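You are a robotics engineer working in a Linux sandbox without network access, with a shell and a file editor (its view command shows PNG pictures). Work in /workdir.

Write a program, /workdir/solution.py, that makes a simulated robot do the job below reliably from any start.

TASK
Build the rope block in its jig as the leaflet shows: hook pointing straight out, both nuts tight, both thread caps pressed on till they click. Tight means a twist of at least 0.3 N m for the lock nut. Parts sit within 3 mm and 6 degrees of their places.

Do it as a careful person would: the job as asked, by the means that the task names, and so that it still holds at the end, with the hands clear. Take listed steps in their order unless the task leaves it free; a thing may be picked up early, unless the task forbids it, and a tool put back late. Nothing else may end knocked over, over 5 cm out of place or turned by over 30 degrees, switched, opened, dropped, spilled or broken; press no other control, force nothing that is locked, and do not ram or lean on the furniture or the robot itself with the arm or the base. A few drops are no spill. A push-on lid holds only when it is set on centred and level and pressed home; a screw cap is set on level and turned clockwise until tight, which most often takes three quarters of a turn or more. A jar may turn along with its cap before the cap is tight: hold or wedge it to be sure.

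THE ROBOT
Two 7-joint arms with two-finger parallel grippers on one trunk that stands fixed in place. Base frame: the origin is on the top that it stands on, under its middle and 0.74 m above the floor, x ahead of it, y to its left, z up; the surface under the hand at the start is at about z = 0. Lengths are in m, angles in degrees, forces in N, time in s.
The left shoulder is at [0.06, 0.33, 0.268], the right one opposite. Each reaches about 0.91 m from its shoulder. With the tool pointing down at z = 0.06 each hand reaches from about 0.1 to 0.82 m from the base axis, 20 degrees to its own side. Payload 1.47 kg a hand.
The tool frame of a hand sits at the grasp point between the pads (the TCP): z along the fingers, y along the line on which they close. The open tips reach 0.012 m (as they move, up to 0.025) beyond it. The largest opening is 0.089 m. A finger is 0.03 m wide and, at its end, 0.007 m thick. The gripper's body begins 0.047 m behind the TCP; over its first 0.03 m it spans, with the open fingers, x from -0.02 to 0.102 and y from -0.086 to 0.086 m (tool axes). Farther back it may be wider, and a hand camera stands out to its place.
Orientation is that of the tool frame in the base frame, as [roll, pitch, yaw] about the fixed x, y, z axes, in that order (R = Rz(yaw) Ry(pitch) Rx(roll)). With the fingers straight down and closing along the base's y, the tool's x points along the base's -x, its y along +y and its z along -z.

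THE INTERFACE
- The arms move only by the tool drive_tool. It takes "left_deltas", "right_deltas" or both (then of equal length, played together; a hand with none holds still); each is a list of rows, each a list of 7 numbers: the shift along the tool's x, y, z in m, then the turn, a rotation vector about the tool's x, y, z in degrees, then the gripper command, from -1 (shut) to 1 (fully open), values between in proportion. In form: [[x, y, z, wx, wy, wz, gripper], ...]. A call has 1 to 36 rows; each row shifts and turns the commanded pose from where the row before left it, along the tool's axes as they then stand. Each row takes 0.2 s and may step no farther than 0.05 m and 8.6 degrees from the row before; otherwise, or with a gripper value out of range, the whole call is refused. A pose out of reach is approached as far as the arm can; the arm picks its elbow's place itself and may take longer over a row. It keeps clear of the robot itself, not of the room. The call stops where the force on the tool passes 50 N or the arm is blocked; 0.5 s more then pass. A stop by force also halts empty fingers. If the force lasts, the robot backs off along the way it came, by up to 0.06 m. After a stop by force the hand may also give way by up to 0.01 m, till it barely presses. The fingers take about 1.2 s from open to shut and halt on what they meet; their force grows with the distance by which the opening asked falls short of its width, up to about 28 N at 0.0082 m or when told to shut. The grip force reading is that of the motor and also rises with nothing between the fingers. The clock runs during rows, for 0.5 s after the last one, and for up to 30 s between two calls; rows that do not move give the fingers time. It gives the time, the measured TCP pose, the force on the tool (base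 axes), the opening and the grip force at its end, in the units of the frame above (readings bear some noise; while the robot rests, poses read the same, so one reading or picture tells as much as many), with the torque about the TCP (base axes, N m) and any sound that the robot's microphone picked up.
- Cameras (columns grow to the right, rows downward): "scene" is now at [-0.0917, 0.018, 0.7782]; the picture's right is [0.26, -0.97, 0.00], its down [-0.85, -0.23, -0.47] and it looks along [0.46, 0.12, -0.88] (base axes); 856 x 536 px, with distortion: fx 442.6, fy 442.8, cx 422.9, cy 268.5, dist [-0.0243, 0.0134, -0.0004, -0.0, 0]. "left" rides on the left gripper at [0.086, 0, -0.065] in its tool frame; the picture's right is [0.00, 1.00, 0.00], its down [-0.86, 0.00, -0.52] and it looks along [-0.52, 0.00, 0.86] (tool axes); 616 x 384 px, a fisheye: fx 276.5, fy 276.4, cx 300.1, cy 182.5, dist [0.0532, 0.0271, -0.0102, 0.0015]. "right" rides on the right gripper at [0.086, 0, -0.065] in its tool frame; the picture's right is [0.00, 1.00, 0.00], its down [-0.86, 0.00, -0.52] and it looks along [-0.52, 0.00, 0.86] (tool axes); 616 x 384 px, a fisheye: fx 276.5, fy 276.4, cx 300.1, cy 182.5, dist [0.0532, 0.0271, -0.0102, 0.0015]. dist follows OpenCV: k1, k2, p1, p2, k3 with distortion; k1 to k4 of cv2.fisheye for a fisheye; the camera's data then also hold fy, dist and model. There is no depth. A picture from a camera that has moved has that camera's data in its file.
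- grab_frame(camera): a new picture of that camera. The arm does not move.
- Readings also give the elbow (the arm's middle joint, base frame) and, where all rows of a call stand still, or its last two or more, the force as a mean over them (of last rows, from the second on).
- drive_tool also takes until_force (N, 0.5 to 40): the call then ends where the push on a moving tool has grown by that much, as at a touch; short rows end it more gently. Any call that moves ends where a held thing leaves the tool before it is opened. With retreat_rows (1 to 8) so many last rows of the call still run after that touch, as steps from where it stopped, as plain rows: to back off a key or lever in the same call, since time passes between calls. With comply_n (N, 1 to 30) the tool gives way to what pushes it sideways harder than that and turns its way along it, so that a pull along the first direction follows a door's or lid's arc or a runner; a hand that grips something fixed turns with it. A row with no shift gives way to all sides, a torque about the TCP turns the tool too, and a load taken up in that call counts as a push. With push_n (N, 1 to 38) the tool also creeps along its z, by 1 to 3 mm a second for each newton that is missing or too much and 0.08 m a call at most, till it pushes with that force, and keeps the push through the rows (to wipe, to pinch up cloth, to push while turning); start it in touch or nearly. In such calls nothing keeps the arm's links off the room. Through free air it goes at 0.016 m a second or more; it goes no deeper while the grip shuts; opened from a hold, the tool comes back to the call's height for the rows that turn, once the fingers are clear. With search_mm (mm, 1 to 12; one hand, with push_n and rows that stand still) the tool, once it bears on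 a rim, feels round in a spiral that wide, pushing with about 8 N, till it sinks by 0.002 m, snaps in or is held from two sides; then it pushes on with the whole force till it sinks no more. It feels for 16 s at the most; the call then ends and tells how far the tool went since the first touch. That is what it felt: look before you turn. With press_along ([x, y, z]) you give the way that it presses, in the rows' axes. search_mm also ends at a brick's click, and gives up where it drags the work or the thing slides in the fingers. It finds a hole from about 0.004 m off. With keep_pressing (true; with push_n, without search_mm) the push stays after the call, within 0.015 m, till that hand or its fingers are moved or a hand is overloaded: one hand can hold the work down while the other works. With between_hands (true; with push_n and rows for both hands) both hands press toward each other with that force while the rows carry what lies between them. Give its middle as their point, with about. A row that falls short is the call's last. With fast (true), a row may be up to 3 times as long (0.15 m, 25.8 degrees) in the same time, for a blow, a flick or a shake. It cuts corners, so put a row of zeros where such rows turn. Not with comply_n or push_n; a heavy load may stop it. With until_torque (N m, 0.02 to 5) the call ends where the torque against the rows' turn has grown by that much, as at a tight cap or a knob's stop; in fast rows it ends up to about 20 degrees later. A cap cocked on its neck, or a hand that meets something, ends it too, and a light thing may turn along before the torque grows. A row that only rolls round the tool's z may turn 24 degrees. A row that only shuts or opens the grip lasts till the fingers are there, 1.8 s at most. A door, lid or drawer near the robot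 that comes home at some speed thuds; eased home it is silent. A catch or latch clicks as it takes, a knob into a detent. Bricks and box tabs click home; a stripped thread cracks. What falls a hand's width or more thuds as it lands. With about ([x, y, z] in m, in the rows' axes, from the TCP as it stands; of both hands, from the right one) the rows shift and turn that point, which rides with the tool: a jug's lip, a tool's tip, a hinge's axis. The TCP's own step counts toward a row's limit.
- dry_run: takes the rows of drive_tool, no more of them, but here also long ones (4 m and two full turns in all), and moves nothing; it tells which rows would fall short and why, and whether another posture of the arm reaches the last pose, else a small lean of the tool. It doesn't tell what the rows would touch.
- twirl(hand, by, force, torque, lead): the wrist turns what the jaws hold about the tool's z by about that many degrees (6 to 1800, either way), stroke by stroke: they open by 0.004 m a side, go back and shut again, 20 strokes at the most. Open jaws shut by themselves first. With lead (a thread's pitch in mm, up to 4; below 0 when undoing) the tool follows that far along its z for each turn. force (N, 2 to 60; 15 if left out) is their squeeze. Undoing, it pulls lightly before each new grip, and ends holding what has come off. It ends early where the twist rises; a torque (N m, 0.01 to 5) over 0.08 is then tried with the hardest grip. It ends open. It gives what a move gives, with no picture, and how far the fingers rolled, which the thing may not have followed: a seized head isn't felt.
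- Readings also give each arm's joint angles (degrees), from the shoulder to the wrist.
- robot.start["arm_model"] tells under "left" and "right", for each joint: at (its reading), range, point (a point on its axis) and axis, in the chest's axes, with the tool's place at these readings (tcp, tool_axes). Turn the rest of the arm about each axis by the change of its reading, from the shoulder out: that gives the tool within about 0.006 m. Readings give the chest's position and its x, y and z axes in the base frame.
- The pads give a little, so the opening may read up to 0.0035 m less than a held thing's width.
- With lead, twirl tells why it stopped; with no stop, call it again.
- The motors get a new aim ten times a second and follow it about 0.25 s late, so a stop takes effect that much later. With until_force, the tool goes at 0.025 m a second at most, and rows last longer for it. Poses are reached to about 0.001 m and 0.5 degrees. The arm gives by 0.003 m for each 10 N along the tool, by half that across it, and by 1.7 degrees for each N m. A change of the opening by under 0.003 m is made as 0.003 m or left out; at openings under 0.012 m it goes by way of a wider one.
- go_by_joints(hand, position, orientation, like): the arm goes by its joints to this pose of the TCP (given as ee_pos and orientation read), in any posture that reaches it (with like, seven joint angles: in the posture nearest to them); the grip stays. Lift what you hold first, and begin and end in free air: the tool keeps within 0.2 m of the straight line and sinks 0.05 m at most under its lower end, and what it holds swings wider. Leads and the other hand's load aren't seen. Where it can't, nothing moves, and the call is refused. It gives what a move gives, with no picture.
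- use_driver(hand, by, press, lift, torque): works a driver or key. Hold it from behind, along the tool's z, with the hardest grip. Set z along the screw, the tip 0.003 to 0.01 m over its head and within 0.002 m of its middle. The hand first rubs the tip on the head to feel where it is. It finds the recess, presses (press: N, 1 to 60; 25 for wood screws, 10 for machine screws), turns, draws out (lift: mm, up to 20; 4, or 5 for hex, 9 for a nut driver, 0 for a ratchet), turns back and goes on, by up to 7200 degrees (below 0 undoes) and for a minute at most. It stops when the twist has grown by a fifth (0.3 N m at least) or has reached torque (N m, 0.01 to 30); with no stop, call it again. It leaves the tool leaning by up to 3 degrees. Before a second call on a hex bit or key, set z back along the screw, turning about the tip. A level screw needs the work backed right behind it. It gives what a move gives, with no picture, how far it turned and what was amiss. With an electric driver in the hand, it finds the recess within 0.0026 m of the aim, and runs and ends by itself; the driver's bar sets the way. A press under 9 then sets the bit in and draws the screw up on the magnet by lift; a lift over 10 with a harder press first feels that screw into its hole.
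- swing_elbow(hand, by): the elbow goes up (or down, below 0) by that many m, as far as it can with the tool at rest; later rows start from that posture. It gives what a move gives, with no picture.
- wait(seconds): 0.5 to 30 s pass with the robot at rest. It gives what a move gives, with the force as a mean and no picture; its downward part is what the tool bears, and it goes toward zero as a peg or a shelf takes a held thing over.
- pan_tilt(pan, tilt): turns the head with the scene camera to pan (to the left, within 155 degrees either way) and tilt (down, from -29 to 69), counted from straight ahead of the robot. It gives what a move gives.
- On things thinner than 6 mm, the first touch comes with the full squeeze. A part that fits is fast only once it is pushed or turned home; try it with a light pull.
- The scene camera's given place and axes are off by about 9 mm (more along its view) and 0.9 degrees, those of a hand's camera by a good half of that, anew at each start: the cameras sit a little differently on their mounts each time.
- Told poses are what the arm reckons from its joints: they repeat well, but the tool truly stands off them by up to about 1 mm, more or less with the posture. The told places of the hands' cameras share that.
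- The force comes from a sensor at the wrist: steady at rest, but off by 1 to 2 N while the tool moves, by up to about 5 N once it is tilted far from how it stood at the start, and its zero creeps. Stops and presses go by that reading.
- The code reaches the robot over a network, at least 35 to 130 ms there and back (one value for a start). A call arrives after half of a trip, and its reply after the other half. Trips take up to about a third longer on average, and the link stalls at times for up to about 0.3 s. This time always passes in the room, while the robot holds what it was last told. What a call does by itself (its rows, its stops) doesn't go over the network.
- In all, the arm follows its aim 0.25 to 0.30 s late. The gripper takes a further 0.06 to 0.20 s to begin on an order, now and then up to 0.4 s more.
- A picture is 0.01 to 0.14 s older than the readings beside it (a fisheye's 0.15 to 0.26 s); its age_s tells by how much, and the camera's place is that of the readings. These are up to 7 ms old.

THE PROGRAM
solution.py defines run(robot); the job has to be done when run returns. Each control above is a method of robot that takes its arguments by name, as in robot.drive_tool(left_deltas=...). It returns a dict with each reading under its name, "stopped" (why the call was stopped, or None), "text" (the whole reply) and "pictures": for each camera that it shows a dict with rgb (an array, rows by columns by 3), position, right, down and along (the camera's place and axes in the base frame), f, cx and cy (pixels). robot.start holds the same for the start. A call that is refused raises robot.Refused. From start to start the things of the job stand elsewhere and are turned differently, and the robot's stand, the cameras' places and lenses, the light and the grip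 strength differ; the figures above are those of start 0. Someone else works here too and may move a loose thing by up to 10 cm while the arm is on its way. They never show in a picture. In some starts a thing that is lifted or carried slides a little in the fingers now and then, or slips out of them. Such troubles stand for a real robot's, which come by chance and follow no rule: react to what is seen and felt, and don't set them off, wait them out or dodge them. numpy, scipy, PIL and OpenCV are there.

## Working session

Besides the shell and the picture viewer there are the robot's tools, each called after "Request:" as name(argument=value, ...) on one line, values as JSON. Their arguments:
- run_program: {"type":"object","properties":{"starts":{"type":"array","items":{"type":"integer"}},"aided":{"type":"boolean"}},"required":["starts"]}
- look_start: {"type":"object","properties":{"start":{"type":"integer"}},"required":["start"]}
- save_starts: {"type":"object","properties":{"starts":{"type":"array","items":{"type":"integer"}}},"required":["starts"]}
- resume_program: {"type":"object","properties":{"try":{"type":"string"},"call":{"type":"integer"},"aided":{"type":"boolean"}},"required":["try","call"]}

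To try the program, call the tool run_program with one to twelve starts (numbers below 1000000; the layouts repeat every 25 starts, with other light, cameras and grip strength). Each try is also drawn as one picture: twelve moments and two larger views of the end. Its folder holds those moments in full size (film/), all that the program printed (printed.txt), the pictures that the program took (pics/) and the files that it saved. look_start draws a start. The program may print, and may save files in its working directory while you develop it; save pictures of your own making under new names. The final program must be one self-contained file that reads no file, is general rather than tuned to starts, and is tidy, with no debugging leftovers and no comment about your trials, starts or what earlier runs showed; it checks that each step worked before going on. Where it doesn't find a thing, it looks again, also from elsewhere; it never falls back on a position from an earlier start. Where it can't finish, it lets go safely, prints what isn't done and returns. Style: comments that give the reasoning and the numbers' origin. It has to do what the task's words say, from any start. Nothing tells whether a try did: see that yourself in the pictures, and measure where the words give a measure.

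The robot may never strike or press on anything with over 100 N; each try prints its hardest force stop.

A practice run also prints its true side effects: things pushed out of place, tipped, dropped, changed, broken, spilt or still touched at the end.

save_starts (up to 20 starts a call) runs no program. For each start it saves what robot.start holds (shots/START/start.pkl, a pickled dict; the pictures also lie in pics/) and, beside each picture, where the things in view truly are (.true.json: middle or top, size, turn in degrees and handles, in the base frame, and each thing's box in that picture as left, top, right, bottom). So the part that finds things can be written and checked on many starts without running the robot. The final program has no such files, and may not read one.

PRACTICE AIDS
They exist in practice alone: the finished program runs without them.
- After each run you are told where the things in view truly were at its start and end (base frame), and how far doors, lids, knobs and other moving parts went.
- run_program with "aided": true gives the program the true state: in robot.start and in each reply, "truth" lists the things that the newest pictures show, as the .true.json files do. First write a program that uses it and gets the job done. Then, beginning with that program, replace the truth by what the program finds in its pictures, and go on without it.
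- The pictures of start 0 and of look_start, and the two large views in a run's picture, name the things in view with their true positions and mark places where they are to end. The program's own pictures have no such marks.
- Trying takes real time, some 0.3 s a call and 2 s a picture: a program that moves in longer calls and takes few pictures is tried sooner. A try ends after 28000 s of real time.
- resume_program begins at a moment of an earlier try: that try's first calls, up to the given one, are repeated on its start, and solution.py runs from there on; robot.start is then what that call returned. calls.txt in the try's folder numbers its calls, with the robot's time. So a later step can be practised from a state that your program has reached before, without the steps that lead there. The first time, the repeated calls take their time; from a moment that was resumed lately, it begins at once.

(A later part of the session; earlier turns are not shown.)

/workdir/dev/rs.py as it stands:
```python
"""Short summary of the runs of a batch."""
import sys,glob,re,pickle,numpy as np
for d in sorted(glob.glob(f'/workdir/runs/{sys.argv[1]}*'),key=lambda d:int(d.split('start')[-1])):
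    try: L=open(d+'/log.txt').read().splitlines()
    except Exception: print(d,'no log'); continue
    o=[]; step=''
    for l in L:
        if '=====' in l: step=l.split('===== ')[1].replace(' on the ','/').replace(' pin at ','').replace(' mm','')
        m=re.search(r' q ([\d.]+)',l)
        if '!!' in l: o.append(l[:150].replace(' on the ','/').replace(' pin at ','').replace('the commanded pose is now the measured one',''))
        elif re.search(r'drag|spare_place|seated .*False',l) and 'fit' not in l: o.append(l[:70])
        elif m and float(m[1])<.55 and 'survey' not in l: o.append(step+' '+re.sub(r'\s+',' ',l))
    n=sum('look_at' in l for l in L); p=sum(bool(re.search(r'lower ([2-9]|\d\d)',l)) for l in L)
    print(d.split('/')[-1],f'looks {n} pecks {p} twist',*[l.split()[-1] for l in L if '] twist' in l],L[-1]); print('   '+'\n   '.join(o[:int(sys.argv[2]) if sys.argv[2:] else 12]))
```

Request:
run_program(starts=[404,417,418,420,411,412,414,419,422,423], aided=true)

```text
start 404: the program ran to its end; ended at 1265 s after 643 calls; force stops 0; side effects: none; picture: runs/028_start404/film.png
truly, at the start (base frame, m): rope sheave middle [0.038, 0.188, 0.008], turned -23.0 degrees; rope sheave middle [0.362, 0.353, 0.008], turned -170.0 degrees; rope sheave middle [0.208, 0.436, 0.008], turned 13.0 degrees; divider plate middle [0.25, -0.223, 0.016], turned -90.0 degrees; black spacer middle [0.418, -0.076, 0.008], turned -42.0 degrees; divider plate middle [0.34, -0.223, 0.016], turned -90.0 degrees; black spacer middle [0.214, 0.099, 0.008], turned 40.0 degrees; top cheek plate middle [0.43, -0.223, 0.017], turned -90.0 degrees; brass hook bush middle [0.178, 0.249, 0.008], turned -1.0 degrees; lifting hook middle [0.61, 0.248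, 0.008], turned 156.0 degrees; lock nut middle [0.218, 0.168, 0.006], turned -49.0 degrees; thread cap middle [0.369, 0.151, 0.008], turned -95.0 degrees; lock nut middle [0.453, 0.106, 0.006], turned 149.0 degrees; thread cap middle [0.466, 0.152, 0.008], turned -144.0 degrees; block leaflet middle [0.653, -0.073, 0.133], turned -90.0 degrees; pinned cheek plate middle [0.3, 0.054, 0.051], turned -90.0 degrees
truly, at the end (base frame, m): rope sheave middle [0.301, 0.07, 0.06], turned 17.0 degrees; rope sheave middle [0.301, 0.071, 0.02], turned 99.0 degrees; rope sheave middle [0.301, 0.07, 0.04], turned -110.0 degrees; divider plate middle [0.301, 0.054, 0.03], turned -93.0 degrees; divider plate middle [0.3, 0.055, 0.05], turned -93.0 degrees; black spacer middle [0.299, 0.024, 0.06], turned -71.0 degrees; top cheek plate middle [0.301, 0.054, 0.071], turned -93.0 degrees; lifting hook middle [0.3, -0.009, 0.04], turned -91.0 degrees; lock nut middle [0.299, 0.024, 0.08], turned 163.0 degrees; thread cap middle [0.299, 0.024, 0.096], turned 142.0 degrees; lock nut middle [0.301, 0.07, 0.081], turned -176.0 degrees; thread cap middle [0.301, 0.07, 0.096], turned 153.0 degrees; blue box spanner middle [0.33, -0.35, 0.054], turned 0.0 degrees; pinned cheek plate middle [0.3, 0.054, 0.051], turned -93.0 degrees
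The rope block is built.

start 417: the program ran to its end; ended at 1065 s after 610 calls; force stops 0; side effects: none; picture: runs/028_start417/film.png
truly, at the start (base frame, m): rope sheave middle [0.205, 0.475, 0.008], turned -19.0 degrees; rope sheave middle [0.122, 0.0, 0.008], turned 82.0 degrees; rope sheave middle [0.097, 0.188, 0.008], turned -135.0 degrees; divider plate middle [0.2, -0.273, 0.016], turned -90.0 degrees; black spacer middle [0.162, 0.322, 0.008], turned 91.0 degrees; divider plate middle [0.29, -0.273, 0.016], turned -90.0 degrees; black spacer middle [0.269, 0.194, 0.008], turned 39.0 degrees; top cheek plate middle [0.38, -0.273, 0.017], turned -90.0 degrees; brass hook bush middle [0.357, 0.115, 0.008], turned 151.0 degrees; lifting hook middle [0.404, 0.23, 0.008], turned 3.0 degrees; lock nut middle [0.471, 0.348, 0.006], turned 34.0 degrees; thread cap middle [0.238, -0.157, 0.008], turned 163.0 degrees; lock nut middle [0.219, 0.196, 0.006], turned -103.0 degrees; thread cap middle [0.388, 0.163, 0.008], turned 103.0 degrees; block leaflet middle [0.583, -0.053, 0.133], turned -93.0 degrees; pinned cheek plate middle [0.25, 0.004, 0.051], turned -90.0 degrees
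truly, at the end (base frame, m): rope sheave middle [0.25, 0.02, 0.04], turned -153.0 degrees; rope sheave middle [0.25, 0.02, 0.02], turned 126.0 degrees; rope sheave middle [0.097, 0.188, 0.008], turned -135.0 degrees; divider plate middle [0.251, 0.005, 0.05], turned -90.0 degrees; black spacer middle [0.162, 0.322, 0.008], turned 91.0 degrees; divider plate middle [0.251, 0.005, 0.03], turned -89.0 degrees; black spacer middle [0.251, -0.025, 0.02], turned -26.0 degrees; top cheek plate middle [0.38, -0.273, 0.017], turned -90.0 degrees; lifting hook middle [0.25, -0.06, 0.04], turned -93.0 degrees; lock nut middle [0.471, 0.348, 0.006], turned 34.0 degrees; thread cap middle [0.238, -0.157, 0.008], turned 163.0 degrees; lock nut middle [0.219, 0.196, 0.006], turned -103.0 degrees; thread cap middle [0.388, 0.163, 0.008], turned 103.0 degrees; blue box spanner middle [0.28, -0.4, 0.054], turned 0.0 degrees; block leaflet middle [0.583, -0.053, 0.133], turned -93.0 degrees
Stopped: the spacer does not get onto its pin. Not done: spacer on the hook pin at 52 mm and the 6 steps after it.

start 418: the program ran to its end; ended at 620 s after 397 calls; force stops 0; side effects: none; picture: runs/028_start418/film.png
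truly, at the start (base frame, m): rope sheave middle [0.364, 0.013, 0.008], turned -64.0 degrees; rope sheave middle [0.096, -0.087, 0.008], turned 177.0 degrees; rope sheave middle [0.221, 0.329, 0.008], turned -116.0 degrees; divider plate middle [0.2, -0.273, 0.016], turned -90.0 degrees; black spacer middle [0.319, 0.156, 0.008], turned 4.0 degrees; divider plate middle [0.281, -0.274, 0.016], turned -93.0 degrees; black spacer middle [0.352, 0.267, 0.008], turned -23.0 degrees; top cheek plate middle [0.38, -0.273, 0.017], turned -90.0 degrees; brass hook bush middle [0.046, 0.201, 0.008], turned 94.0 degrees; lifting hook middle [0.442, 0.339, 0.008], turned 153.0 degrees; lock nut middle [0.123, 0.121, 0.006], turned -37.0 degrees; thread cap middle [0.44, -0.134, 0.008], turned 51.0 degrees; lock nut middle [0.375, -0.127, 0.006], turned 82.0 degrees; thread cap middle [0.298, -0.143, 0.008], turned -146.0 degrees; block leaflet middle [0.623, -0.014, 0.133], turned -91.0 degrees; pinned cheek plate middle [0.25, 0.004, 0.051], turned -90.0 degrees
truly, at the end (base frame, m): rope sheave middle [0.249, 0.02, 0.02], turned -109.0 degrees; rope sheave middle [0.249, 0.02, 0.04], turned 177.0 degrees; rope sheave middle [0.221, 0.329, 0.008], turned -116.0 degrees; divider plate middle [0.25, 0.005, 0.05], turned -89.0 degrees; black spacer middle [0.25, -0.026, 0.06], turned -56.0 degrees; divider plate middle [0.25, 0.005, 0.03], turned -89.0 degrees; black spacer middle [0.25, -0.026, 0.02], turned -100.0 degrees; top cheek plate middle [0.38, -0.273, 0.017], turned -90.0 degrees; lifting hook middle [0.25, -0.061, 0.04], turned -93.0 degrees; lock nut middle [0.123, 0.121, 0.006], turned -37.0 degrees; thread cap middle [0.44, -0.134, 0.008], turned 51.0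 degrees; lock nut middle [0.375, -0.127, 0.006], turned 82.0 degrees; thread cap middle [0.298, -0.143, 0.008], turned -146.0 degrees; blue box spanner middle [0.28, -0.4, 0.054], turned 0.0 degrees
Stopped: the left arm did not arrive: it fell short. Not done: sheave on the main pin at 52 mm and the 5 steps after it.

start 420: the program ran to its end; ended at 1152 s after 595 calls; force stops 0; side effects: none; picture: runs/028_start420/film.png
truly, at the start (base frame, m): rope sheave middle [0.418, 0.306, 0.008], turned -105.0 degrees; rope sheave middle [0.169, 0.034, 0.008], turned -93.0 degrees; rope sheave middle [0.309, 0.221, 0.008], turned -136.0 degrees; divider plate middle [0.25, -0.323, 0.016], turned -90.0 degrees; black spacer middle [0.392, -0.249, 0.008], turned 163.0 degrees; divider plate middle [0.349, -0.327, 0.016], turned -90.0 degrees; black spacer middle [0.447, 0.139, 0.008], turned 81.0 degrees; top cheek plate middle [0.43, -0.323, 0.017], turned -90.0 degrees; brass hook bush middle [0.406, -0.043, 0.008], turned 85.0 degrees; lifting hook middle [0.481, -0.011, 0.008], turned 81.0 degrees; lock nut middle [0.229, 0.123, 0.006], turned 82.0 degrees; thread cap middle [0.423, -0.144, 0.008], turned 74.0 degrees; lock nut middle [0.376, -0.36, 0.006], turned 24.0 degrees; thread cap middle [0.372, 0.031, 0.008], turned -24.0 degrees; blue box spanner middle [0.33, -0.45, 0.054], turned 0.0 degrees; pinned cheek plate middle [0.3, -0.046, 0.051], turned -90.0 degrees
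truly, at the end (base frame, m): rope sheave middle [0.301, -0.03, 0.04], turned 163.0 degrees; rope sheave middle [0.301, -0.03, 0.02], turned -111.0 degrees; rope sheave middle [0.301, -0.03, 0.06], turned 161.0 degrees; divider plate middle [0.3, -0.045, 0.05], turned -93.0 degrees; black spacer middle [0.298, -0.075, 0.06], turned -50.0 degrees; divider plate middle [0.3, -0.045, 0.03], turned -93.0 degrees; black spacer middle [0.298, -0.076, 0.02], turned 22.0 degrees; top cheek plate middle [0.3, -0.045, 0.071], turned -93.0 degrees; lifting hook middle [0.298, -0.109, 0.04], turned -93.0 degrees; lock nut middle [0.301, -0.03, 0.081], turned 4.0 degrees; thread cap middle [0.301, -0.03, 0.096], turned 131.0 degrees; lock nut middle [0.299, -0.076, 0.08], turned 44.0 degrees; thread cap middle [0.299, -0.076, 0.096], turned -147.0 degrees; blue box spanner middle [0.33, -0.45, 0.054], turned 0.0 degrees; pinned cheek plate middle [0.3, -0.046, 0.051], turned -93.0 degrees
The rope block is built.

start 411: the program ran to its end; ended at 1146 s after 577 calls; force stops 0; side effects: none; picture: runs/028_start411/film.png
truly, at the start (base frame, m): rope sheave middle [0.481, 0.269, 0.008], turned 6.0 degrees; rope sheave middle [0.346, 0.249, 0.008], turned -139.0 degrees; rope sheave middle [0.224, 0.311, 0.008], turned -157.0 degrees; divider plate middle [0.2, -0.273, 0.016], turned -90.0 degrees; black spacer middle [0.293, 0.34, 0.008], turned 158.0 degrees; divider plate middle [0.29, -0.273, 0.016], turned -90.0 degrees; black spacer middle [0.356, 0.135, 0.008], turned -23.0 degrees; top cheek plate middle [0.38, -0.273, 0.017], turned -90.0 degrees; brass hook bush middle [0.104, 0.083, 0.008], turned 110.0 degrees; lifting hook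 middle [0.188, 0.161, 0.008], turned -141.0 degrees; lock nut middle [0.327, -0.074, 0.006], turned -90.0 degrees; thread cap middle [0.112, 0.01, 0.008], turned -170.0 degrees; lock nut middle [0.401, 0.058, 0.006], turned 146.0 degrees; thread cap middle [0.458, -0.014, 0.008], turned 19.0 degrees; block leaflet middle [0.616, -0.025, 0.133], turned -92.0 degrees; pinned cheek plate middle [0.25, 0.004, 0.051], turned -90.0 degrees
truly, at the end (base frame, m): rope sheave middle [0.251, 0.02, 0.04], turned -72.0 degrees; rope sheave middle [0.251, 0.02, 0.02], turned 142.0 degrees; rope sheave middle [0.251, 0.02, 0.06], turned 110.0 degrees; divider plate middle [0.251, 0.005, 0.05], turned -93.0 degrees; black spacer middle [0.248, -0.026, 0.06], turned 64.0 degrees; divider plate middle [0.25, 0.005, 0.03], turned -93.0 degrees; black spacer middle [0.249, -0.026, 0.02], turned -82.0 degrees; top cheek plate middle [0.251, 0.005, 0.071], turned -93.0 degrees; lifting hook middle [0.248, -0.06, 0.04], turned -93.0 degrees; lock nut middle [0.248, -0.026, 0.08], turned -26.0 degrees; thread cap middle [0.248, -0.026, 0.096], turned 126.0 degrees; lock nut middle [0.251, 0.02, 0.081], turned 125.0 degrees; thread cap middle [0.251, 0.02, 0.096], turned 46.0 degrees; blue box spanner middle [0.28, -0.4, 0.054], turned 0.0 degrees
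The rope block is built.

start 412: the program ran to its end; ended at 1283 s after 679 calls; force stops 0; side effects: none; picture: runs/028_start412/film.png
truly, at the start (base frame, m): rope sheave middle [0.402, 0.085, 0.008], turned 127.0 degrees; rope sheave middle [0.139, 0.026, 0.008], turned -48.0 degrees; rope sheave middle [0.254, 0.149, 0.008], turned -151.0 degrees; divider plate middle [0.239, -0.325, 0.016], turned -86.0 degrees; black spacer middle [0.231, 0.072, 0.008], turned -55.0 degrees; divider plate middle [0.34, -0.323, 0.016], turned -90.0 degrees; black spacer middle [0.498, -0.007, 0.008], turned 176.0 degrees; top cheek plate middle [0.433, -0.327, 0.017], turned -94.0 degrees; brass hook bush middle [0.231, 0.241, 0.008], turned 89.0 degrees; lifting hook middle [0.569, 0.187, 0.008], turned -137.0 degrees; lock nut middle [0.198, 0.28, 0.006], turned -145.0 degrees; thread cap middle [0.409, -0.197, 0.008], turned 45.0 degrees; lock nut middle [0.324, -0.192, 0.006], turned -10.0 degrees; thread cap middle [0.503, -0.083, 0.008], turned -66.0 degrees; pinned cheek plate middle [0.3, -0.046, 0.051], turned -90.0 degrees; blue box spanner middle [0.33, -0.45, 0.054], turned 0.0 degrees
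truly, at the end (base frame, m): rope sheave middle [0.301, -0.03, 0.04], turned 64.0 degrees; rope sheave middle [0.301, -0.03, 0.06], turned -66.0 degrees; rope sheave middle [0.301, -0.029, 0.02], turned 162.0 degrees; divider plate middle [0.301, -0.046, 0.05], turned -94.0 degrees; black spacer middle [0.298, -0.075, 0.02], turned -113.0 degrees; divider plate middle [0.3, -0.045, 0.03], turned -93.0 degrees; black spacer middle [0.298, -0.076, 0.06], turned -160.0 degrees; top cheek plate middle [0.301, -0.045, 0.071], turned -93.0 degrees; lifting hook middle [0.298, -0.109, 0.04], turned -93.0 degrees; lock nut middle [0.298, -0.076, 0.08], turned 104.0 degrees; thread cap middle [0.301, -0.03, 0.096], turned 117.0 degrees; lock nut middle [0.301, -0.03, 0.081], turned -176.0 degrees; thread cap middle [0.298, -0.076, 0.096], turned -60.0 degrees; blue box spanner middle [0.33, -0.45, 0.054], turned 0.0 degrees; block leaflet middle [0.662, -0.165, 0.133], turned -87.0 degrees; pinned cheek plate middle [0.3, -0.046, 0.051], turned -93.0 degrees
The rope block is built.

start 414: the program ran to its end; ended at 1409 s after 1358 calls; force stops 0; side effects: none; picture: runs/028_start414/film.png
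truly, at the start (base frame, m): rope sheave middle [0.312, 0.227, 0.008], turned -65.0 degrees; rope sheave middle [0.197, -0.125, 0.008], turned -52.0 degrees; rope sheave middle [0.345, 0.084, 0.008], turned -163.0 degrees; divider plate middle [0.25, -0.323, 0.016], turned -90.0 degrees; black spacer middle [0.305, 0.339, 0.008], turned 80.0 degrees; divider plate middle [0.34, -0.323, 0.016], turned -90.0 degrees; black spacer middle [0.212, 0.017, 0.008], turned 93.0 degrees; top cheek plate middle [0.43, -0.323, 0.017], turned -90.0 degrees; brass hook bush middle [0.432, 0.024, 0.008], turned -4.0 degrees; lifting hook middle [0.503, 0.2, 0.008], turned 149.0 degrees; lock nut middle [0.199, -0.196, 0.006], turned 139.0 degrees; thread cap middle [0.519, 0.043, 0.008], turned -94.0 degrees; lock nut middle [0.425, -0.099, 0.006], turned -67.0 degrees; thread cap middle [0.416, -0.048, 0.008], turned 153.0 degrees; block leaflet middle [0.656, -0.207, 0.133], turned -90.0 degrees; pinned cheek plate middle [0.3, -0.046, 0.051], turned -90.0 degrees
truly, at the end (base frame, m): rope sheave middle [0.299, -0.031, 0.06], turned -140.0 degrees; rope sheave middle [0.299, -0.031, 0.02], turned 37.0 degrees; rope sheave middle [0.299, -0.031, 0.04], turned 134.0 degrees; divider plate middle [0.299, -0.046, 0.05], turned -89.0 degrees; black spacer middle [0.299, -0.077, 0.02], turned -17.0 degrees; divider plate middle [0.299, -0.047, 0.03], turned -90.0 degrees; black spacer middle [0.3, -0.077, 0.06], turned 4.0 degrees; top cheek plate middle [0.165, 0.042, 0.003], turned -104.0 degrees; lifting hook middle [0.3, -0.111, 0.04], turned -93.0 degrees; lock nut middle [0.199, -0.196, 0.006], turned 139.0 degrees; thread cap middle [0.519, 0.043, 0.008], turned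 -94.0 degrees; lock nut middle [0.425, -0.099, 0.006], turned -67.0 degrees; thread cap middle [0.416, -0.048, 0.008], turned 153.0 degrees; blue box spanner middle [0.33, -0.45, 0.054], turned 0.0 degrees; block leaflet middle [0.656, -0.207, 0.133], turned -90.0 degrees; pinned cheek plate middle [0.299, -0.046, 0.051], turned -90.0 degrees
Stopped: the top plate does not get onto its pin. Not done: top plate on the main pin at 68 mm and the 4 steps after it.

start 419: the program ran to its end; ended at 1199 s after 595 calls; force stops 0; side effects: none; picture: runs/028_start419/film.png
truly, at the start (base frame, m): rope sheave middle [0.28, 0.417, 0.008], turned 75.0 degrees; rope sheave middle [0.134, 0.112, 0.008], turned -157.0 degrees; rope sheave middle [0.319, 0.295, 0.008], turned 153.0 degrees; divider plate middle [0.2, -0.273, 0.016], turned -90.0 degrees; black spacer middle [0.337, 0.078, 0.008], turned 48.0 degrees; divider plate middle [0.29, -0.273, 0.016], turned -90.0 degrees; black spacer middle [0.151, 0.256, 0.008], turned 97.0 degrees; top cheek plate middle [0.38, -0.273, 0.017], turned -90.0 degrees; brass hook bush middle [0.485, 0.099, 0.008], turned 142.0 degrees; lifting hook middle [0.453, 0.192, 0.008], turned -51.0 degrees; lock nut middle [0.236, -0.163, 0.006], turned -50.0 degrees; thread cap middle [0.445, 0.008, 0.008], turned -2.0 degrees; lock nut middle [0.321, -0.13, 0.006], turned -65.0 degrees; thread cap middle [0.328, 0.01, 0.008], turned 43.0 degrees; pinned cheek plate middle [0.25, 0.004, 0.051], turned -90.0 degrees; block leaflet middle [0.621, 0.07, 0.133], turned -89.0 degrees
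truly, at the end (base frame, m): rope sheave middle [0.251, 0.02, 0.06], turned -33.0 degrees; rope sheave middle [0.251, 0.02, 0.02], turned -174.0 degrees; rope sheave middle [0.251, 0.02, 0.04], turned 75.0 degrees; divider plate middle [0.251, 0.004, 0.05], turned -93.0 degrees; black spacer middle [0.249, -0.026, 0.02], turned -26.0 degrees; divider plate middle [0.25, 0.004, 0.03], turned -94.0 degrees; black spacer middle [0.249, -0.026, 0.06], turned 19.0 degrees; top cheek plate middle [0.251, 0.004, 0.071], turned -94.0 degrees; lifting hook middle [0.25, -0.06, 0.04], turned -90.0 degrees; lock nut middle [0.251, 0.02, 0.081], turned 5.0 degrees; thread cap middle [0.251, 0.02, 0.096], turned -50.0 degrees; lock nut middle [0.249, -0.026, 0.08], turned 43.0 degrees; thread cap middle [0.249, -0.026, 0.096], turned -50.0 degrees; blue box spanner middle [0.28, -0.4, 0.054], turned 0.0 degrees
The rope block is built.

start 422: the program ran to its end; ended at 1147 s after 600 calls; force stops 0; side effects: none; picture: runs/028_start422/film.png
truly, at the start (base frame, m): rope sheave middle [0.409, 0.393, 0.008], turned 6.0 degrees; rope sheave middle [0.478, 0.26, 0.008], turned -93.0 degrees; rope sheave middle [0.262, 0.337, 0.008], turned -76.0 degrees; divider plate middle [0.25, -0.273, 0.016], turned -90.0 degrees; black spacer middle [0.372, -0.193, 0.008], turned 23.0 degrees; divider plate middle [0.34, -0.273, 0.016], turned -90.0 degrees; black spacer middle [0.132, 0.107, 0.008], turned -66.0 degrees; top cheek plate middle [0.43, -0.273, 0.017], turned -90.0 degrees; brass hook bush middle [0.507, 0.022, 0.008], turned -36.0 degrees; lifting hook middle [0.264, 0.226, 0.008], turned -101.0 degrees; lock nut middle [0.419,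 0.196, 0.006], turned -128.0 degrees; thread cap middle [0.457, 0.0, 0.008], turned -171.0 degrees; lock nut middle [0.258, 0.102, 0.006], turned 45.0 degrees; thread cap middle [0.41, 0.023, 0.008], turned -162.0 degrees; block leaflet middle [0.672, -0.06, 0.133], turned -91.0 degrees; pinned cheek plate middle [0.3, 0.004, 0.051], turned -90.0 degrees
truly, at the end (base frame, m): rope sheave middle [0.301, 0.02, 0.02], turned -101.0 degrees; rope sheave middle [0.301, 0.02, 0.04], turned -171.0 degrees; rope sheave middle [0.301, 0.02, 0.06], turned -170.0 degrees; divider plate middle [0.301, 0.003, 0.05], turned -93.0 degrees; black spacer middle [0.299, -0.026, 0.02], turned 79.0 degrees; divider plate middle [0.301, 0.004, 0.03], turned -93.0 degrees; black spacer middle [0.299, -0.026, 0.06], turned -100.0 degrees; top cheek plate middle [0.301, 0.004, 0.071], turned -93.0 degrees; lifting hook middle [0.299, -0.059, 0.04], turned -92.0 degrees; lock nut middle [0.301, 0.02, 0.081], turned -176.0 degrees; thread cap middle [0.301, 0.02, 0.096], turned -129.0 degrees; lock nut middle [0.299, -0.026, 0.08], turned 45.0 degrees; thread cap middle [0.299, -0.026, 0.096], turned 150.0 degrees; blue box spanner middle [0.33, -0.4, 0.054], turned 0.0 degrees
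The rope block is built.

start 423: the program ran to its end; ended at 1258 s after 673 calls; force stops 0; side effects: none; picture: runs/028_start423/film.png
truly, at the start (base frame, m): rope sheave middle [0.212, 0.289, 0.008], turned -96.0 degrees; rope sheave middle [0.15, 0.444, 0.008], turned -128.0 degrees; rope sheave middle [0.387, 0.1, 0.008], turned 2.0 degrees; divider plate middle [0.193, -0.273, 0.016], turned -89.0 degrees; black spacer middle [0.158, -0.025, 0.008], turned 152.0 degrees; divider plate middle [0.29, -0.273, 0.016], turned -90.0 degrees; black spacer middle [0.331, 0.015, 0.008], turned 110.0 degrees; top cheek plate middle [0.38, -0.273, 0.017], turned -90.0 degrees; brass hook bush middle [0.295, 0.309, 0.008], turned 139.0 degrees; lifting hook middle [0.333, 0.222, 0.008], turned -1.0 degrees; lock nut middle [0.374, 0.01, 0.006], turned 92.0 degrees; thread cap middle [0.437, 0.205, 0.008], turned 91.0 degrees; lock nut middle [0.391, -0.127, 0.006], turned -9.0 degrees; thread cap middle [0.493, -0.221, 0.008], turned 141.0 degrees; block leaflet middle [0.625, -0.016, 0.133], turned -89.0 degrees; blue box spanner middle [0.28, -0.4, 0.054], turned 0.0 degrees
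truly, at the end (base frame, m): rope sheave middle [0.251, 0.02, 0.04], turned -161.0 degrees; rope sheave middle [0.251, 0.019, 0.06], turned 98.0 degrees; rope sheave middle [0.251, 0.02, 0.02], turned -60.0 degrees; divider plate middle [0.251, 0.004, 0.05], turned -93.0 degrees; black spacer middle [0.249, -0.027, 0.02], turned 157.0 degrees; divider plate middle [0.251, 0.004, 0.03], turned -93.0 degrees; black spacer middle [0.249, -0.026, 0.06], turned 20.0 degrees; top cheek plate middle [0.25, 0.004, 0.071], turned -92.0 degrees; lifting hook middle [0.25, -0.061, 0.04], turned -92.0 degrees; lock nut middle [0.251, 0.02, 0.081], turned 65.0 degrees; thread cap middle [0.249, -0.026, 0.096], turned 29.0 degrees; lock nut middle [0.249, -0.026, 0.08], turned 103.0 degrees; thread cap middle [0.251, 0.02, 0.096], turned 64.0 degrees; blue box spanner middle [0.28, -0.4, 0.054], turned 0.0 degrees
The rope block is built.
```

```bash
cd /workdir; python3 dev/rs.py 028 2>&1 | cut -c1-220 | head -120
```

```text
028_start404 looks 0 pecks 10 twist 0.38 0.33 cpu 41
   [204 316s] spare_place [0.47 0.24 0.  ]
   [374 580s] !! sheave/main52 mm: the right arm cannot get there
   [376 584s] !! sheave/main52 mm: the right arm cannot get there
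   [378 588s] !! sheave/main52 mm: the right arm cannot get there
   [380 591s] !! sheave/main52 mm: the right arm cannot get there
   [391 610s] spare_place [ 0.14 -0.09  0.  ]
   [409 647s] !! sheave/main52 mm: the fingers closed to 0 mm/sheave
   [640 1259s] !! The rope block is built.
028_start411 looks 0 pecks 5 twist 0.42 0.35 cpu 33
   [291 454s] drag divider plate [ 0.07 -0.    0.  ] True
   [574 1140s] !! The rope block is built.
028_start412 looks 0 pecks 15 twist 0.38 0.33 cpu 41
   [290 451s] drag divider plate [ 0.07 -0.    0.  ] True
   spacer/hook52 [356 542s] fit measure [2.5 2. ] 0.0 q 0.0
   [495 900s] !! lock nut/hook75 mm: the left arm cannot reach down there
   [507 918s] spare_place [0.47 0.24 0.  ]
   [616 1203s] spare_place [ 0.44 -0.15  0.  ]
   [642 1233s] spare_place [ 0.44 -0.15  0.  ]
   [676 1279s] !! The rope block is built.
028_start414 looks 1 pecks 21 twist cpu 92
   [144 214s] !! sheave/main12 mm: the fingers closed to 0 mm/sheave
   divider plate/main28 [236 346s] fit measure_held [-2.89 0.17] -1.9 q 0.29
   [236 346s] spare_place [ 0.44 -0.18  0.  ]
   [329 466s] !! divider plate/main28 mm: the right arm did not arrive: it fell short
   [330 467s] spare_place [0.17 0.09 0.  ]
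   [562 825s] !! top plate/main68 mm: the right arm did not arrive: stopped in row 3 (right hand): the held thing left the tool; the comma
   [588 857s] spare_place [0.17 0.06 0.  ]
   [628 895s] !! top plate/main68 mm: no hand can get at a top plate
   [661 918s] !! top plate/main68 mm: no hand can get at a top plate
   [694 941s] !! top plate/main68 mm: no hand can get at a top plate
   [727 964s] !! top plate/main68 mm: no hand can get at a top plate
   [760 987s] !! top plate/main68 mm: no hand can get at a top plate
028_start417 looks 56 pecks 3 twist cpu 347
   [291 461s] drag divider plate [ 0.07 -0.    0.  ] True
   [325 512s] !! spacer/hook52 mm: the left arm cannot reach down there
   [331 517s] !! spacer/hook52 mm: the left arm cannot reach down there
   [332 517s] !! spacer/hook52 mm: the left arm cannot get there
   [337 521s] !! spacer/hook52 mm: the left arm cannot reach down there
   [339 522s] !! spacer/hook52 mm: the left arm cannot get there
   [342 529s] !! spacer/hook52 mm: the left arm cannot get there
   [348 537s] !! spacer/hook52 mm: the left arm cannot reach down there
   [351 543s] !! spacer/hook52 mm: the left arm cannot get there
   [353 545s] !! spacer/hook52 mm: the left arm cannot get there
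   [356 550s] !! spacer/hook52 mm: the right arm cannot get there
   [359 556s] !! spacer/hook52 mm: the left arm cannot get there
028_start418 looks 1 pecks 4 twist cpu 30
   [191 293s] !! brass bush/hook32 mm: the right arm cannot get there
   [202 313s] !! brass bush/hook32 mm: the fingers closed to 0 mm/brass bush
   [282 438s] spare_place [0.47 0.33 0.  ]
   [327 514s] drag divider plate [ 0.07 -0.    0.  ] True
   [393 614s] !! sheave/main52 mm: the fingers met something beside the sheave
   [394 615s] !! Stopped: the left arm did not arrive: it fell short. Not done: sheave/main52 mm and the 5 steps after it.
028_start419 looks 0 pecks 6 twist 0.36 0.36 cpu 36
   [297 481s] drag divider plate [0.07 0.   0.  ] True
   [337 543s] spare_place [0.44 0.15 0.  ]
   [592 1193s] !! The rope block is built.
028_start420 looks 0 pecks 13 twist 0.36 0.35 cpu 36
   [474 858s] drag lock nut [ 0.061 -0.035  0.   ] True
   [592 1146s] !! The rope block is built.
028_start422 looks 0 pecks 10 twist 0.39 0.36 cpu 35
   [332 498s] !! spacer/hook52 mm: the fingers closed to 0 mm/spacer
   [597 1142s] !! The rope block is built.
028_start423 looks 4 pecks 7 twist 0.38 0.33 cpu 40
   [210 309s] !! brass bush/hook32 mm: the left arm did not arrive: stopped in row 12 (left hand): the held thing left the tool; the comma
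   [259 384s] !! sheave/main32 mm: the left arm did not arrive: stopped in row 5 (left hand): the held thing left the tool; the commanded 
   [334 498s] drag divider plate [0.07 0.   0.  ] True
   [405 609s] spare_place [0.47 0.42 0.  ]
   [407 612s] !! sheave/main52 mm: the left arm did not arrive: stopped in row 10 (left hand): the held thing left the tool; the commanded
   [535 939s] !! lock nut/hook75 mm: the right arm did not arrive: stopped in row 10 (right hand): the held thing left the tool; the comma
   [670 1252s] !! The rope block is built.
```

```bash
cd /workdir; grep -n "top plate on" runs/028_start414/log.txt | head -5; awk '/===== top plate/{f=1} f' runs/028_start414/log.txt | cut -c1-170 | head -90
```

```text
168:[550 807s] ===== top plate on the main pin at 68 mm
173:[562 825s] !! top plate on the main pin at 68 mm: the right arm did not arrive: stopped in row 3 (right hand): the held thing left the tool; the commanded pose is now the measured one
198:[628 895s] !! top plate on the main pin at 68 mm: no hand can get at a top plate
215:[661 918s] !! top plate on the main pin at 68 mm: no hand can get at a top plate
232:[694 941s] !! top plate on the main pin at 68 mm: no hand can get at a top plate
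[550 807s] ===== top plate on the main pin at 68 mm
[550 807s] choose top plate [ 0.43  -0.306] right [37, 4, 4, 86, 0]
[557 818s]    fit measure [1.13 0.09] 0.1 q 1.0
[560 822s] lower 0.0 F[-1.1, 0.2, -0.3] M[-0.03, -0.17, 0.01]
[561 823s] grip 58.1
[562 825s] !! top plate on the main pin at 68 mm: the right arm did not arrive: stopped in row 3 (right hand): the held thing left the tool; the commanded pose is now the
[569 835s] look_at [ 0.43 -0.31] True
[569 835s] choose top plate [ 0.43  -0.305] right [37, 4, 4, 80, 0]
[575 843s]    fit measure [-0.78  1.11] 0.0 q 0.98
[578 847s] lower 0.1 F[-0.9, 0.0, 0.0] M[0.0, -0.13, 0.0]
[579 849s] grip 58.1
[588 857s]    fit measure_held [-3.31  0.18] 0.7 q 0.67
[588 857s] spare_place [0.17 0.06 0.  ]
[591 862s] lower 1.0 F[-1.2, -0.1, -0.6] M[0.0, -0.12, -0.01]
[593 865s] choose top plate [0.17 0.06] left [29, -68, 2, -37, 0]
[600 876s]    fit measure [-9.23 -0.23] -0.4 q 0.99
[600 876s] choose top plate [0.169 0.058] left [29, -68, 2, -36, 0]
[604 878s]    fit measure [-9.22  0.12] -0.4 q 1.0
[604 878s] choose top plate [0.169 0.058] left [29, -68, 2, -36, 0]
[608 881s]    fit measure [-9.23  0.15] -0.4 q 1.0
[608 881s] choose top plate [0.169 0.058] left [29, -68, 2, -36, 0]
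[612 884s]    fit measure [-9.24  0.15] -0.4 q 1.0
[612 884s] choose top plate [0.169 0.058] left [29, -68, 2, -36, 0]
[616 886s]    fit measure [-9.24  0.14] -0.4 q 1.0
[616 886s] choose top plate [0.169 0.058] left [29, -68, 2, -36, 0]
[620 889s]    fit measure [-9.23  0.15] -0.4 q 1.0
[620 889s] choose top plate [0.169 0.058] left [29, -68, 2, -36, 0]
[624 892s]    fit measure [-9.24  0.14] -0.4 q 1.0
[624 892s] choose top plate [0.169 0.058] left [29, -68, 2, -36, 0]
[628 895s]    fit measure [-9.24  0.14] -0.4 q 1.0
[628 895s] !! top plate on the main pin at 68 mm: no hand can get at a top plate
[629 896s] choose top plate [0.169 0.058] left [29, -68, 2, -36, 0]
[633 899s]    fit measure [-8.94  0.  ] -0.4 q 1.0
[633 899s] choose top plate [0.17  0.058] left [29, -68, 2, -36, 0]
[637 901s]    fit measure [-8.93  0.32] -0.4 q 0.99
[637 901s] choose top plate [0.169 0.058] left [29, -68, 2, -36, 0]
[641 904s]    fit measure [-8.93  0.31] -0.4 q 0.99
[641 904s] choose top plate [0.169 0.058] left [29, -68, 2, -36, 0]
[645 907s]    fit measure [-8.94  0.31] -0.4 q 0.99
[645 907s] choose top plate [0.169 0.058] left [29, -68, 2, -36, 0]
[649 910s]    fit measure [-8.94  0.33] -0.4 q 0.99
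[649 910s] choose top plate [0.169 0.058] left [29, -68, 2, -36, 0]
[653 912s]    fit measure [-8.95  0.3 ] -0.4 q 0.99
[653 912s] choose top plate [0.169 0.058] left [29, -68, 2, -36, 0]
[657 915s]    fit measure [-8.94  0.32] -0.4 q 0.99
[657 915s] choose top plate [0.169 0.058] left [29, -68, 2, -36, 0]
[661 918s]    fit measure [-8.94  0.31] -0.4 q 0.99
[661 918s] !! top plate on the main pin at 68 mm: no hand can get at a top plate
[662 919s] choose top plate [0.169 0.058] left [29, -68, 2, -36, 0]
[666 922s]    fit measure [-9.01  0.25] -0.4 q 1.0
[666 922s] choose top plate [0.169 0.058] left [29, -68, 2, -36, 0]
[670 925s]    fit measure [-9.03  0.26] -0.4 q 1.0
[670 925s] choose top plate [0.169 0.058] left [29, -68, 2, -36, 0]
[674 927s]    fit measure [-9.02  0.25] -0.4 q 1.0
[674 927s] choose top plate [0.169 0.058] left [29, -68, 2, -36, 0]
[678 930s]    fit measure [-9.03  0.27] -0.4 q 1.0
[678 930s] choose top plate [0.169 0.058] left [29, -68, 2, -36, 0]
[682 933s]    fit measure [-9.02  0.25] -0.4 q 1.0
[682 933s] choose top plate [0.169 0.058] left [29, -68, 2, -36, 0]
[686 935s]    fit measure [-9.02  0.26] -0.4 q 1.0
[686 935s] choose top plate [0.169 0.058] left [29, -68, 2, -36, 0]
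[690 938s]    fit measure [-9.02  0.24] -0.4 q 1.0
[690 938s] choose top plate [0.169 0.058] left [29, -68, 2, -36, 0]
[694 941s]    fit measure [-9.03  0.27] -0.4 q 1.0
[694 941s] !! top plate on the main pin at 68 mm: no hand can get at a top plate
[695 942s] choose top plate [0.169 0.058] left [29, -68, 2, -36, 0]
[699 945s]    fit measure [-8.7   0.27] -0.4 q 1.0
[699 945s] choose top plate [0.169 0.058] left [29, -68, 2, -36, 0]
[703 948s]    fit measure [-8.71  0.27] -0.4 q 1.0
[703 948s] choose top plate [0.169 0.058] left [29, -68, 2, -36, 0]
[707 950s]    fit measure [-8.69  0.27] -0.4 q 1.0
[707 950s] choose top plate [0.169 0.058] left [29, -68, 2, -36, 0]
[711 953s]    fit measure [-8.71  0.29] -0.4 q 1.0
[711 953s] choose top plate [0.169 0.058] left [29, -68, 2, -36, 0]
[715 956s]    fit measure [-8.69  0.28] -0.4 q 1.0
[715 956s] choose top plate [0.169 0.058] left [29, -68, 2, -36, 0]
[719 958s]    fit measure [-8.69  0.28] -0.4 q 1.0
[719 958s] choose top plate [0.169 0.058] left [29, -68, 2, -36, 0]
[723 961s]    fit measure [-8.72  0.26] -0.4 q 1.0
[723 961s] choose top plate [0.169 0.058] left [29, -68, 2, -36, 0]
[727 964s]    fit measure [-8.69  0.27] -0.4 q 1.0
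[727 964s] !! top plate on the main pin at 68 mm: no hand can get at a top plate
[728 965s] choose top plate [0.169 0.058] left [29, -68, 2, -36, 0]
[732 968s]    fit measure [-8.85 -0.1 ] -0.4 q 1.0
[732 968s] choose top plate [0.169 0.058] left [29, -68, 2, -36, 0]
[736 971s]    fit measure [-8.85 -0.1 ] -0.4 q 1.0
[736 971s] choose top plate [0.169 0.058] left [29, -68, 2, -36, 0]
[740 974s]    fit measure [-8.84 -0.07] -0.4 q 1.0
[740 974s] choose top plate [0.169 0.058] left [29, -68, 2, -36, 0]
[744 976s]    fit measure [-8.86 -0.07] -0.4 q 1.0
```

```bash
cd /workdir; awk '/===== sheave on the main pin at 52/{f=1} f' runs/028_start418/log.txt | cut -c1-200 | head -20; tail -12 runs/028_start418/calls.txt | cut -c1-260; echo; awk '/===== spacer on the hook pin at 52/{f=1} f' runs/028_start417/log.txt | grep -v look_at | cut -c1-150 | head -70
```

```text
[384 601s] ===== sheave on the main pin at 52 mm
[384 601s] choose sheave [0.221 0.33 ] left [16, 0, 2, 0, 10]
[390 610s]    fit measure [-0.21 -0.47] -0.0 q 0.99
[393 614s] lower 19.6 F[-0.1, 0.4, 1.3] M[-0.08, -0.06, 0.01]
[393 614s] !! sheave on the main pin at 52 mm: the fingers met something beside the sheave
[394 615s] !! Stopped: the left arm did not arrive: it fell short. Not done: sheave on the main pin at 52 mm and the 5 steps after it.
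cpu 30
386 606.0 s go_by_joints
387 606.1 s dry_run
388 609.1 s drive_tool
389 610.2 s wait
390 610.2 s grab_frame
391 610.8 s dry_run
392 612.7 s drive_tool
393 613.7 s drive_tool
394 614.9 s drive_tool
395 616.4 s drive_tool
396 619.0 s drive_tool
397 620.3 s go_by_joints

[317 500s] ===== spacer on the hook pin at 52 mm
[317 500s] choose spacer [0.165 0.324] left [11, -3, 3, 3, 20]
[324 512s]    fit measure [-3.61 -1.43] 0.0 q 0.9
[325 512s] !! spacer on the hook pin at 52 mm: the left arm cannot reach down there
[326 514s] choose spacer [0.161 0.322] left [11, -5, 3, -25, 28]
[330 517s]    fit measure [-0.2   0.11] -0.0 q 0.93
[331 517s] !! spacer on the hook pin at 52 mm: the left arm cannot reach down there
[331 517s] choose spacer [0.161 0.322] left [11, -3, 3, 33, 28]
[332 517s] !! spacer on the hook pin at 52 mm: the left arm cannot get there
[332 517s] choose spacer [0.161 0.322] left [10, -4, 3, -11, 20]
[336 521s]    fit measure [0.07 0.34] -0.0 q 0.94
[337 521s] !! spacer on the hook pin at 52 mm: the left arm cannot reach down there
[338 522s] choose spacer [0.161 0.323] left [10, -6, 3, -54, 28]
[339 522s] !! spacer on the hook pin at 52 mm: the left arm cannot get there
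[339 522s] choose spacer [0.161 0.323] left [10, -1, 3, -119, -30]
[342 529s] !! spacer on the hook pin at 52 mm: the left arm cannot get there
[342 529s] choose spacer [0.161 0.323] left [11, -3, 3, 18, 28]
[347 537s]    fit measure [ 0.17 -0.12] 0.0 q 0.94
[348 537s] !! spacer on the hook pin at 52 mm: the left arm cannot reach down there
[348 537s] choose spacer [0.161 0.323] left [11, -9, 3, 114, -40]
[351 543s] !! spacer on the hook pin at 52 mm: the left arm cannot get there
[351 543s] choose spacer [0.161 0.323] left [10, -2, 3, 62, 28]
[353 545s] !! spacer on the hook pin at 52 mm: the left arm cannot get there
[353 545s] choose spacer [0.161 0.323] right [65, 81, 3, 24, -40]
[356 550s] !! spacer on the hook pin at 52 mm: the right arm cannot get there
[356 550s] choose spacer [0.161 0.323] left [11, -7, 3, 127, -30]
[359 556s] !! spacer on the hook pin at 52 mm: the left arm cannot get there
[359 556s] choose spacer [0.161 0.323] left [11, -6, 3, -39, 28]
[364 564s]    fit measure [ 0.14 -0.35] -0.0 q 0.96
[365 564s] !! spacer on the hook pin at 52 mm: the left arm cannot reach down there
[365 564s] choose spacer [0.162 0.322] left [11, 1, 3, -121, -40]
[368 570s] !! spacer on the hook pin at 52 mm: the left arm cannot get there
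[368 570s] choose spacer [0.162 0.322] right [65, 81, 3, 39, -40]
[371 575s] !! spacer on the hook pin at 52 mm: the right arm cannot get there
[371 575s] choose spacer [0.162 0.322] left [11, -2, 3, 47, 28]
[374 580s] !! spacer on the hook pin at 52 mm: the left arm cannot get there
[374 580s] choose spacer [0.162 0.322] left [11, -9, 3, 129, -40]
[376 583s] !! spacer on the hook pin at 52 mm: the left arm cannot get there
[376 583s] choose spacer [0.162 0.322] left [11, 0, 3, -135, -40]
[378 589s] !! spacer on the hook pin at 52 mm: the left arm cannot get there
[383 602s]    fit measure [-0.08 -0.02] 0.0 q 0.89
[384 602s] !! spacer on the hook pin at 52 mm: the left arm cannot reach down there
[384 602s] drag spacer [ 0.035 -0.061  0.   ] False
[388 614s] drag spacer [ 0.035 -0.061  0.   ] False
[392 622s] drag spacer [-0.   -0.07  0.  ] False
[396 630s] drag spacer [ 0.035 -0.061  0.   ] False
[400 638s] drag spacer [ 0.035 -0.061  0.   ] False
[404 646s] drag spacer [ 0.035 -0.061  0.   ] False
[408 654s] drag spacer [ 0.035 -0.061  0.   ] False
[412 662s] drag spacer [ 0.035 -0.061  0.   ] False
[416 670s] !! spacer on the hook pin at 52 mm: no hand can get at a spacer
[416 670s] drag spacer [ 0.035 -0.061  0.   ] False
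[420 678s] drag spacer [ 0.035 -0.061  0.   ] False
[424 686s] drag spacer [ 0.035 -0.061  0.   ] False
[428 694s] drag spacer [ 0.035 -0.061  0.   ] False
[432 702s] drag spacer [ 0.035 -0.061  0.   ] False
[436 710s] drag spacer [ 0.035 -0.061  0.   ] False
[440 718s] drag spacer [ 0.035 -0.061  0.   ] False
[444 725s] drag spacer [ 0.035 -0.061  0.   ] False
[448 733s] !! spacer on the hook pin at 52 mm: no hand can get at a spacer
[448 733s] drag spacer [ 0.035 -0.061  0.   ] False
[452 741s] drag spacer [ 0.035 -0.061  0.   ] False
[456 749s] drag spacer [ 0.035 -0.061  0.   ] False
[460 757s] drag spacer [ 0.035 -0.061  0.   ] False
[464 765s] drag spacer [ 0.035 -0.061  0.   ] False
[468 773s] drag spacer [ 0.035 -0.061  0.   ] False
[472 780s] drag spacer [ 0.035 -0.061  0.   ] False
[476 788s] drag spacer [ 0.035 -0.061  0.   ] False
[480 797s] !! spacer on the hook pin at 52 mm: no hand can get at a spacer
[480 797s] drag spacer [ 0.035 -0.061  0.   ] False
```

```bash
cd /workdir; cat dev/t31.py dev/rv.py; python3 dev/t31.py 028_start417 028_start418 028_start404 028_start412 2>&1 | cut -c1-260 | head -70
```

```text
from rv import *
import re
for run in sys.argv[1:]:
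    d,calls,fits,state=open_run(run); L=open(d+'/log.txt').read().splitlines(); print(run); last=None; cnt=0
    for i,(n,k,r) in enumerate(calls):
        if 'left_ee_pos' in r: last=r
        txt=r if isinstance(r,str) else r.get('text',str(r)) if n=='dry_run' else ''
        if n=='dry_run' and 'would fall short' in str(r):
            ch=[l for l in L if '] choose' in l and int(l[1:].split()[0])<i][-1].split('choose ')[1]
            s=str(r); s=s[s.index('would fall short')+16:]; s=re.sub(r'\\n|\s+',' ',s)
            h=[x for x in('left','right') if x+'_deltas' in k][0]; cnt+=1
            if cnt<=7: print(' ',i,ch[:48],len(k[h+'_deltas']),'rows;',s[:230])
"""Rebuilds hands and views of a run made with the harness."""
from data import *
import sys
def open_run(run):
    d=sorted(glob.glob(f'/workdir/runs/{run}'))[-1]
    calls=pickle.load(open(d+'/calls.pkl','rb')); fits,state=pickle.load(open(d+'/fits.pkl','rb'))
    return d,calls,fits,state
def views(calls,state=None,upto=10**9):
    rb=Fake(calls[0][2]); H={n:Hand(rb,n) for n in('left','right')}; V={}
    if state:
        for h,m in zip(H.values(),state[0]['mounts']): h.mount=m
    for i,(n,k,r) in enumerate(calls[:upto]):
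        if 'left_ee_pos' in r:
            for h in H.values(): h.reply=r
        if n=='grab_frame':
            p=r['pictures'][k['camera']]; v=V[i]=View(H[k['camera']],p); v.call=i; v.truth=r.get('truth',[]); v.pic=p
    return H,V
def crops(calls,f,size=380,label=''):
    out=[]
    for c,px,m in zip(f['calls'],f['px'],f['masks']):
        rgb=list(calls[c][2]['pictures'].values())[0]['rgb']
        if not len(px): continue
        mid=(px.min(0)+px.max(0))/2; s=min(6,size/(np.ptp(px,axis=0).max()+40))
        M=np.array([[s,0,size/2-s*mid[0]],[0,s,size/2-s*mid[1]]]); im=cv2.warpAffine(rgb,M,(size,size),flags=cv2.INTER_CUBIC)
        for p,ok in zip(px,sample(m.astype(np.float32),px)>.5): cv2.circle(im,tuple(np.round(M@[*p,1]).astype(int)),1,(0,255,255) if ok else (255,0,255),-1)
        cv2.putText(im,f"{label}{c} {f['who'][-8:]} {f['q']:.2f}",(3,14),0,.5,(255,255,0)); out.append(im)
    return out
def job_at(calls,state,k=0):
    st=state[k]; j=Job(Fake(calls[0][2]))
    for h,m,a,o in zip(j.hands,st['mounts'],st['aims'],st['openings']): h.mount,h.aim,h.opening=m,a,o
    for key,v in st['bench'].items(): setattr(j.bench,key,v)
    KS={s.kind.name:s.kind for s in STEPS}
    j.bench.loose=[Part(KS[n],p,s) for n,p,s in st['loose']]; done=len(STEPS)-st['steps']
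    j.steps=STEPS[done:]; j.bench.built=[Part(s.kind,flat_pose((s.x,0),s.seat)) for s in STEPS[:done]]
    j.mover.active=next((h for h in j.hands if h.name==st['active']),None)
    return j
def why(j,h,pose,op,solids,load=None):
    b=j.bench
    if not h.reaches(pose): return 'reach'
    m=min((b.clearance(h,pose,op,[s],load),i) for i,s in enumerate(solids)); s=solids[m[1]]
    return f'gap {m[0]*1e3:.1f} arm {b.clearance(h,pose,op,[])*1e3:.1f} at {s.pose[0].round(3)} ext {s.extent.round(3)}'
028_start417
  325 spacer [0.165 0.324] left [11, -3, 3, 3, 20] 7 rows; : row 4, 5, 6, 7 (row 4: the arm would meet the robot's body; short by 0.018 m and 0.0 degrees; another posture of the arm reaches the last pose)", 'left hand would fall short': "row 4, 5, 6, 7 (row 4:
  331 spacer [0.161 0.322] left [11, -5, 3, -25, 28] 8 rows; : row 4, 5, 6, 7, 8 (row 4: the arm would meet the robot's body; short by 0.003 m and 0.0 degrees; another posture of the arm reaches the last pose)", 'left hand would fall short': "row 4, 5, 6, 7, 8
  332 spacer [0.161 0.322] left [11, -3, 3, 33, 28] 10 rows; : row 9 (row 9: the arm would meet the robot's body; short by 0.001 m and 7.0 degrees; no clear posture reaches the last pose from here; it does with the tool turned by [13.0, -5.0, -5.0] degrees abo
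  337 spacer [0.161 0.322] left [10, -4, 3, -11, 20] 7 rows; : row 4, 5, 6, 7 (row 4: the arm would meet the robot's body; short by 0.018 m and 0.0 degrees; another posture of the arm reaches the last pose)", 'left hand would fall short': "row 4, 5, 6, 7 (row 
  339 spacer [0.161 0.323] left [10, -6, 3, -54, 28] 8 rows; : row 4, 5, 6, 7 (row 4: the arm would meet the robot's body; short by 0.0 m and 5.0 degrees; no clear posture reaches the last pose from here)", 'left hand would fall short': "row 4, 5, 6, 7 (row 4:
  342 spacer [0.161 0.323] left [10, -1, 3, -119, -30] 11 rows; : row 10 (row 10: the arm would meet the robot's body; short by 0.01 m and 1.0 degrees; no clear posture reaches the last pose from here)", 'left hand would fall short': "row 10 (row 10: the arm w
  348 spacer [0.161 0.323] left [11, -3, 3, 18, 28] 8 rows; : row 5, 6, 7, 8 (row 5: the arm would meet the robot's body; short by 0.018 m and 0.0 degrees; another posture of the arm reaches the last pose)", 'left hand would fall short': "row 5, 6, 7, 8 (row 5
028_start418
  191 brass bush [0.046 0.203] right [53, 92, 3, 43, - 11 rows; : row 5, 6, 7, 8, 9, 10 (row 5: the arm would meet the other arm; short by 0.008 m and 0.0 degrees; no clear posture reaches the last pose from here; it does with the tool turned by [15.0, 0.0, -2
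028_start404
  374 sheave [0.039 0.188] right [52, 93, 3, 42, -12] 11 rows; : row 5, 6, 7, 8, 9, 10 (row 5: the arm would meet the other arm; short by 0.006 m and 0.0 degrees; no clear posture reaches the last pose from here; it does with the tool turned by [11.0, 11.0, 0.
  376 sheave [0.039 0.188] right [52, 92, 2, 148, 10] 16 rows; : row 14, 15, 16 (row 14: the arm would meet the other arm; short by 0.027 m and 3.0 degrees; no clear posture reaches the last pose from here; it does with the tool turned by [13.0, -8.0, 0.0] deg
  378 sheave [0.039 0.188] right [52, 93, 3, 27, -12] 11 rows; : row 5, 6, 7, 8, 9, 10 (row 5: the arm would meet the other arm; short by 0.006 m and 0.0 degrees; no clear posture reaches the last pose from here; it does with the tool turned by [14.0, -4.0, -2
  380 sheave [0.039 0.188] right [52, 92, 3, -47, -12] 16 rows; : row 13, 14, 15, 16 (row 13: the arm would meet the other arm; short by 0.017 m and 2.0 degrees; no clear posture reaches the last pose from here; it does with the tool turned by [10.0, 10.0, 3.0
028_start412
  495 lock nut [0.197 0.281] left [14, -19, 3, 141, -1 5 rows; : row 5 (row 5: joint 4, 7 at its end (1 is at the shoulder); short by 0.025 m and 0.0 degrees; another posture of the arm reaches the last pose)', 'left hand would fall short': 'row 5 (row 5: join
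```

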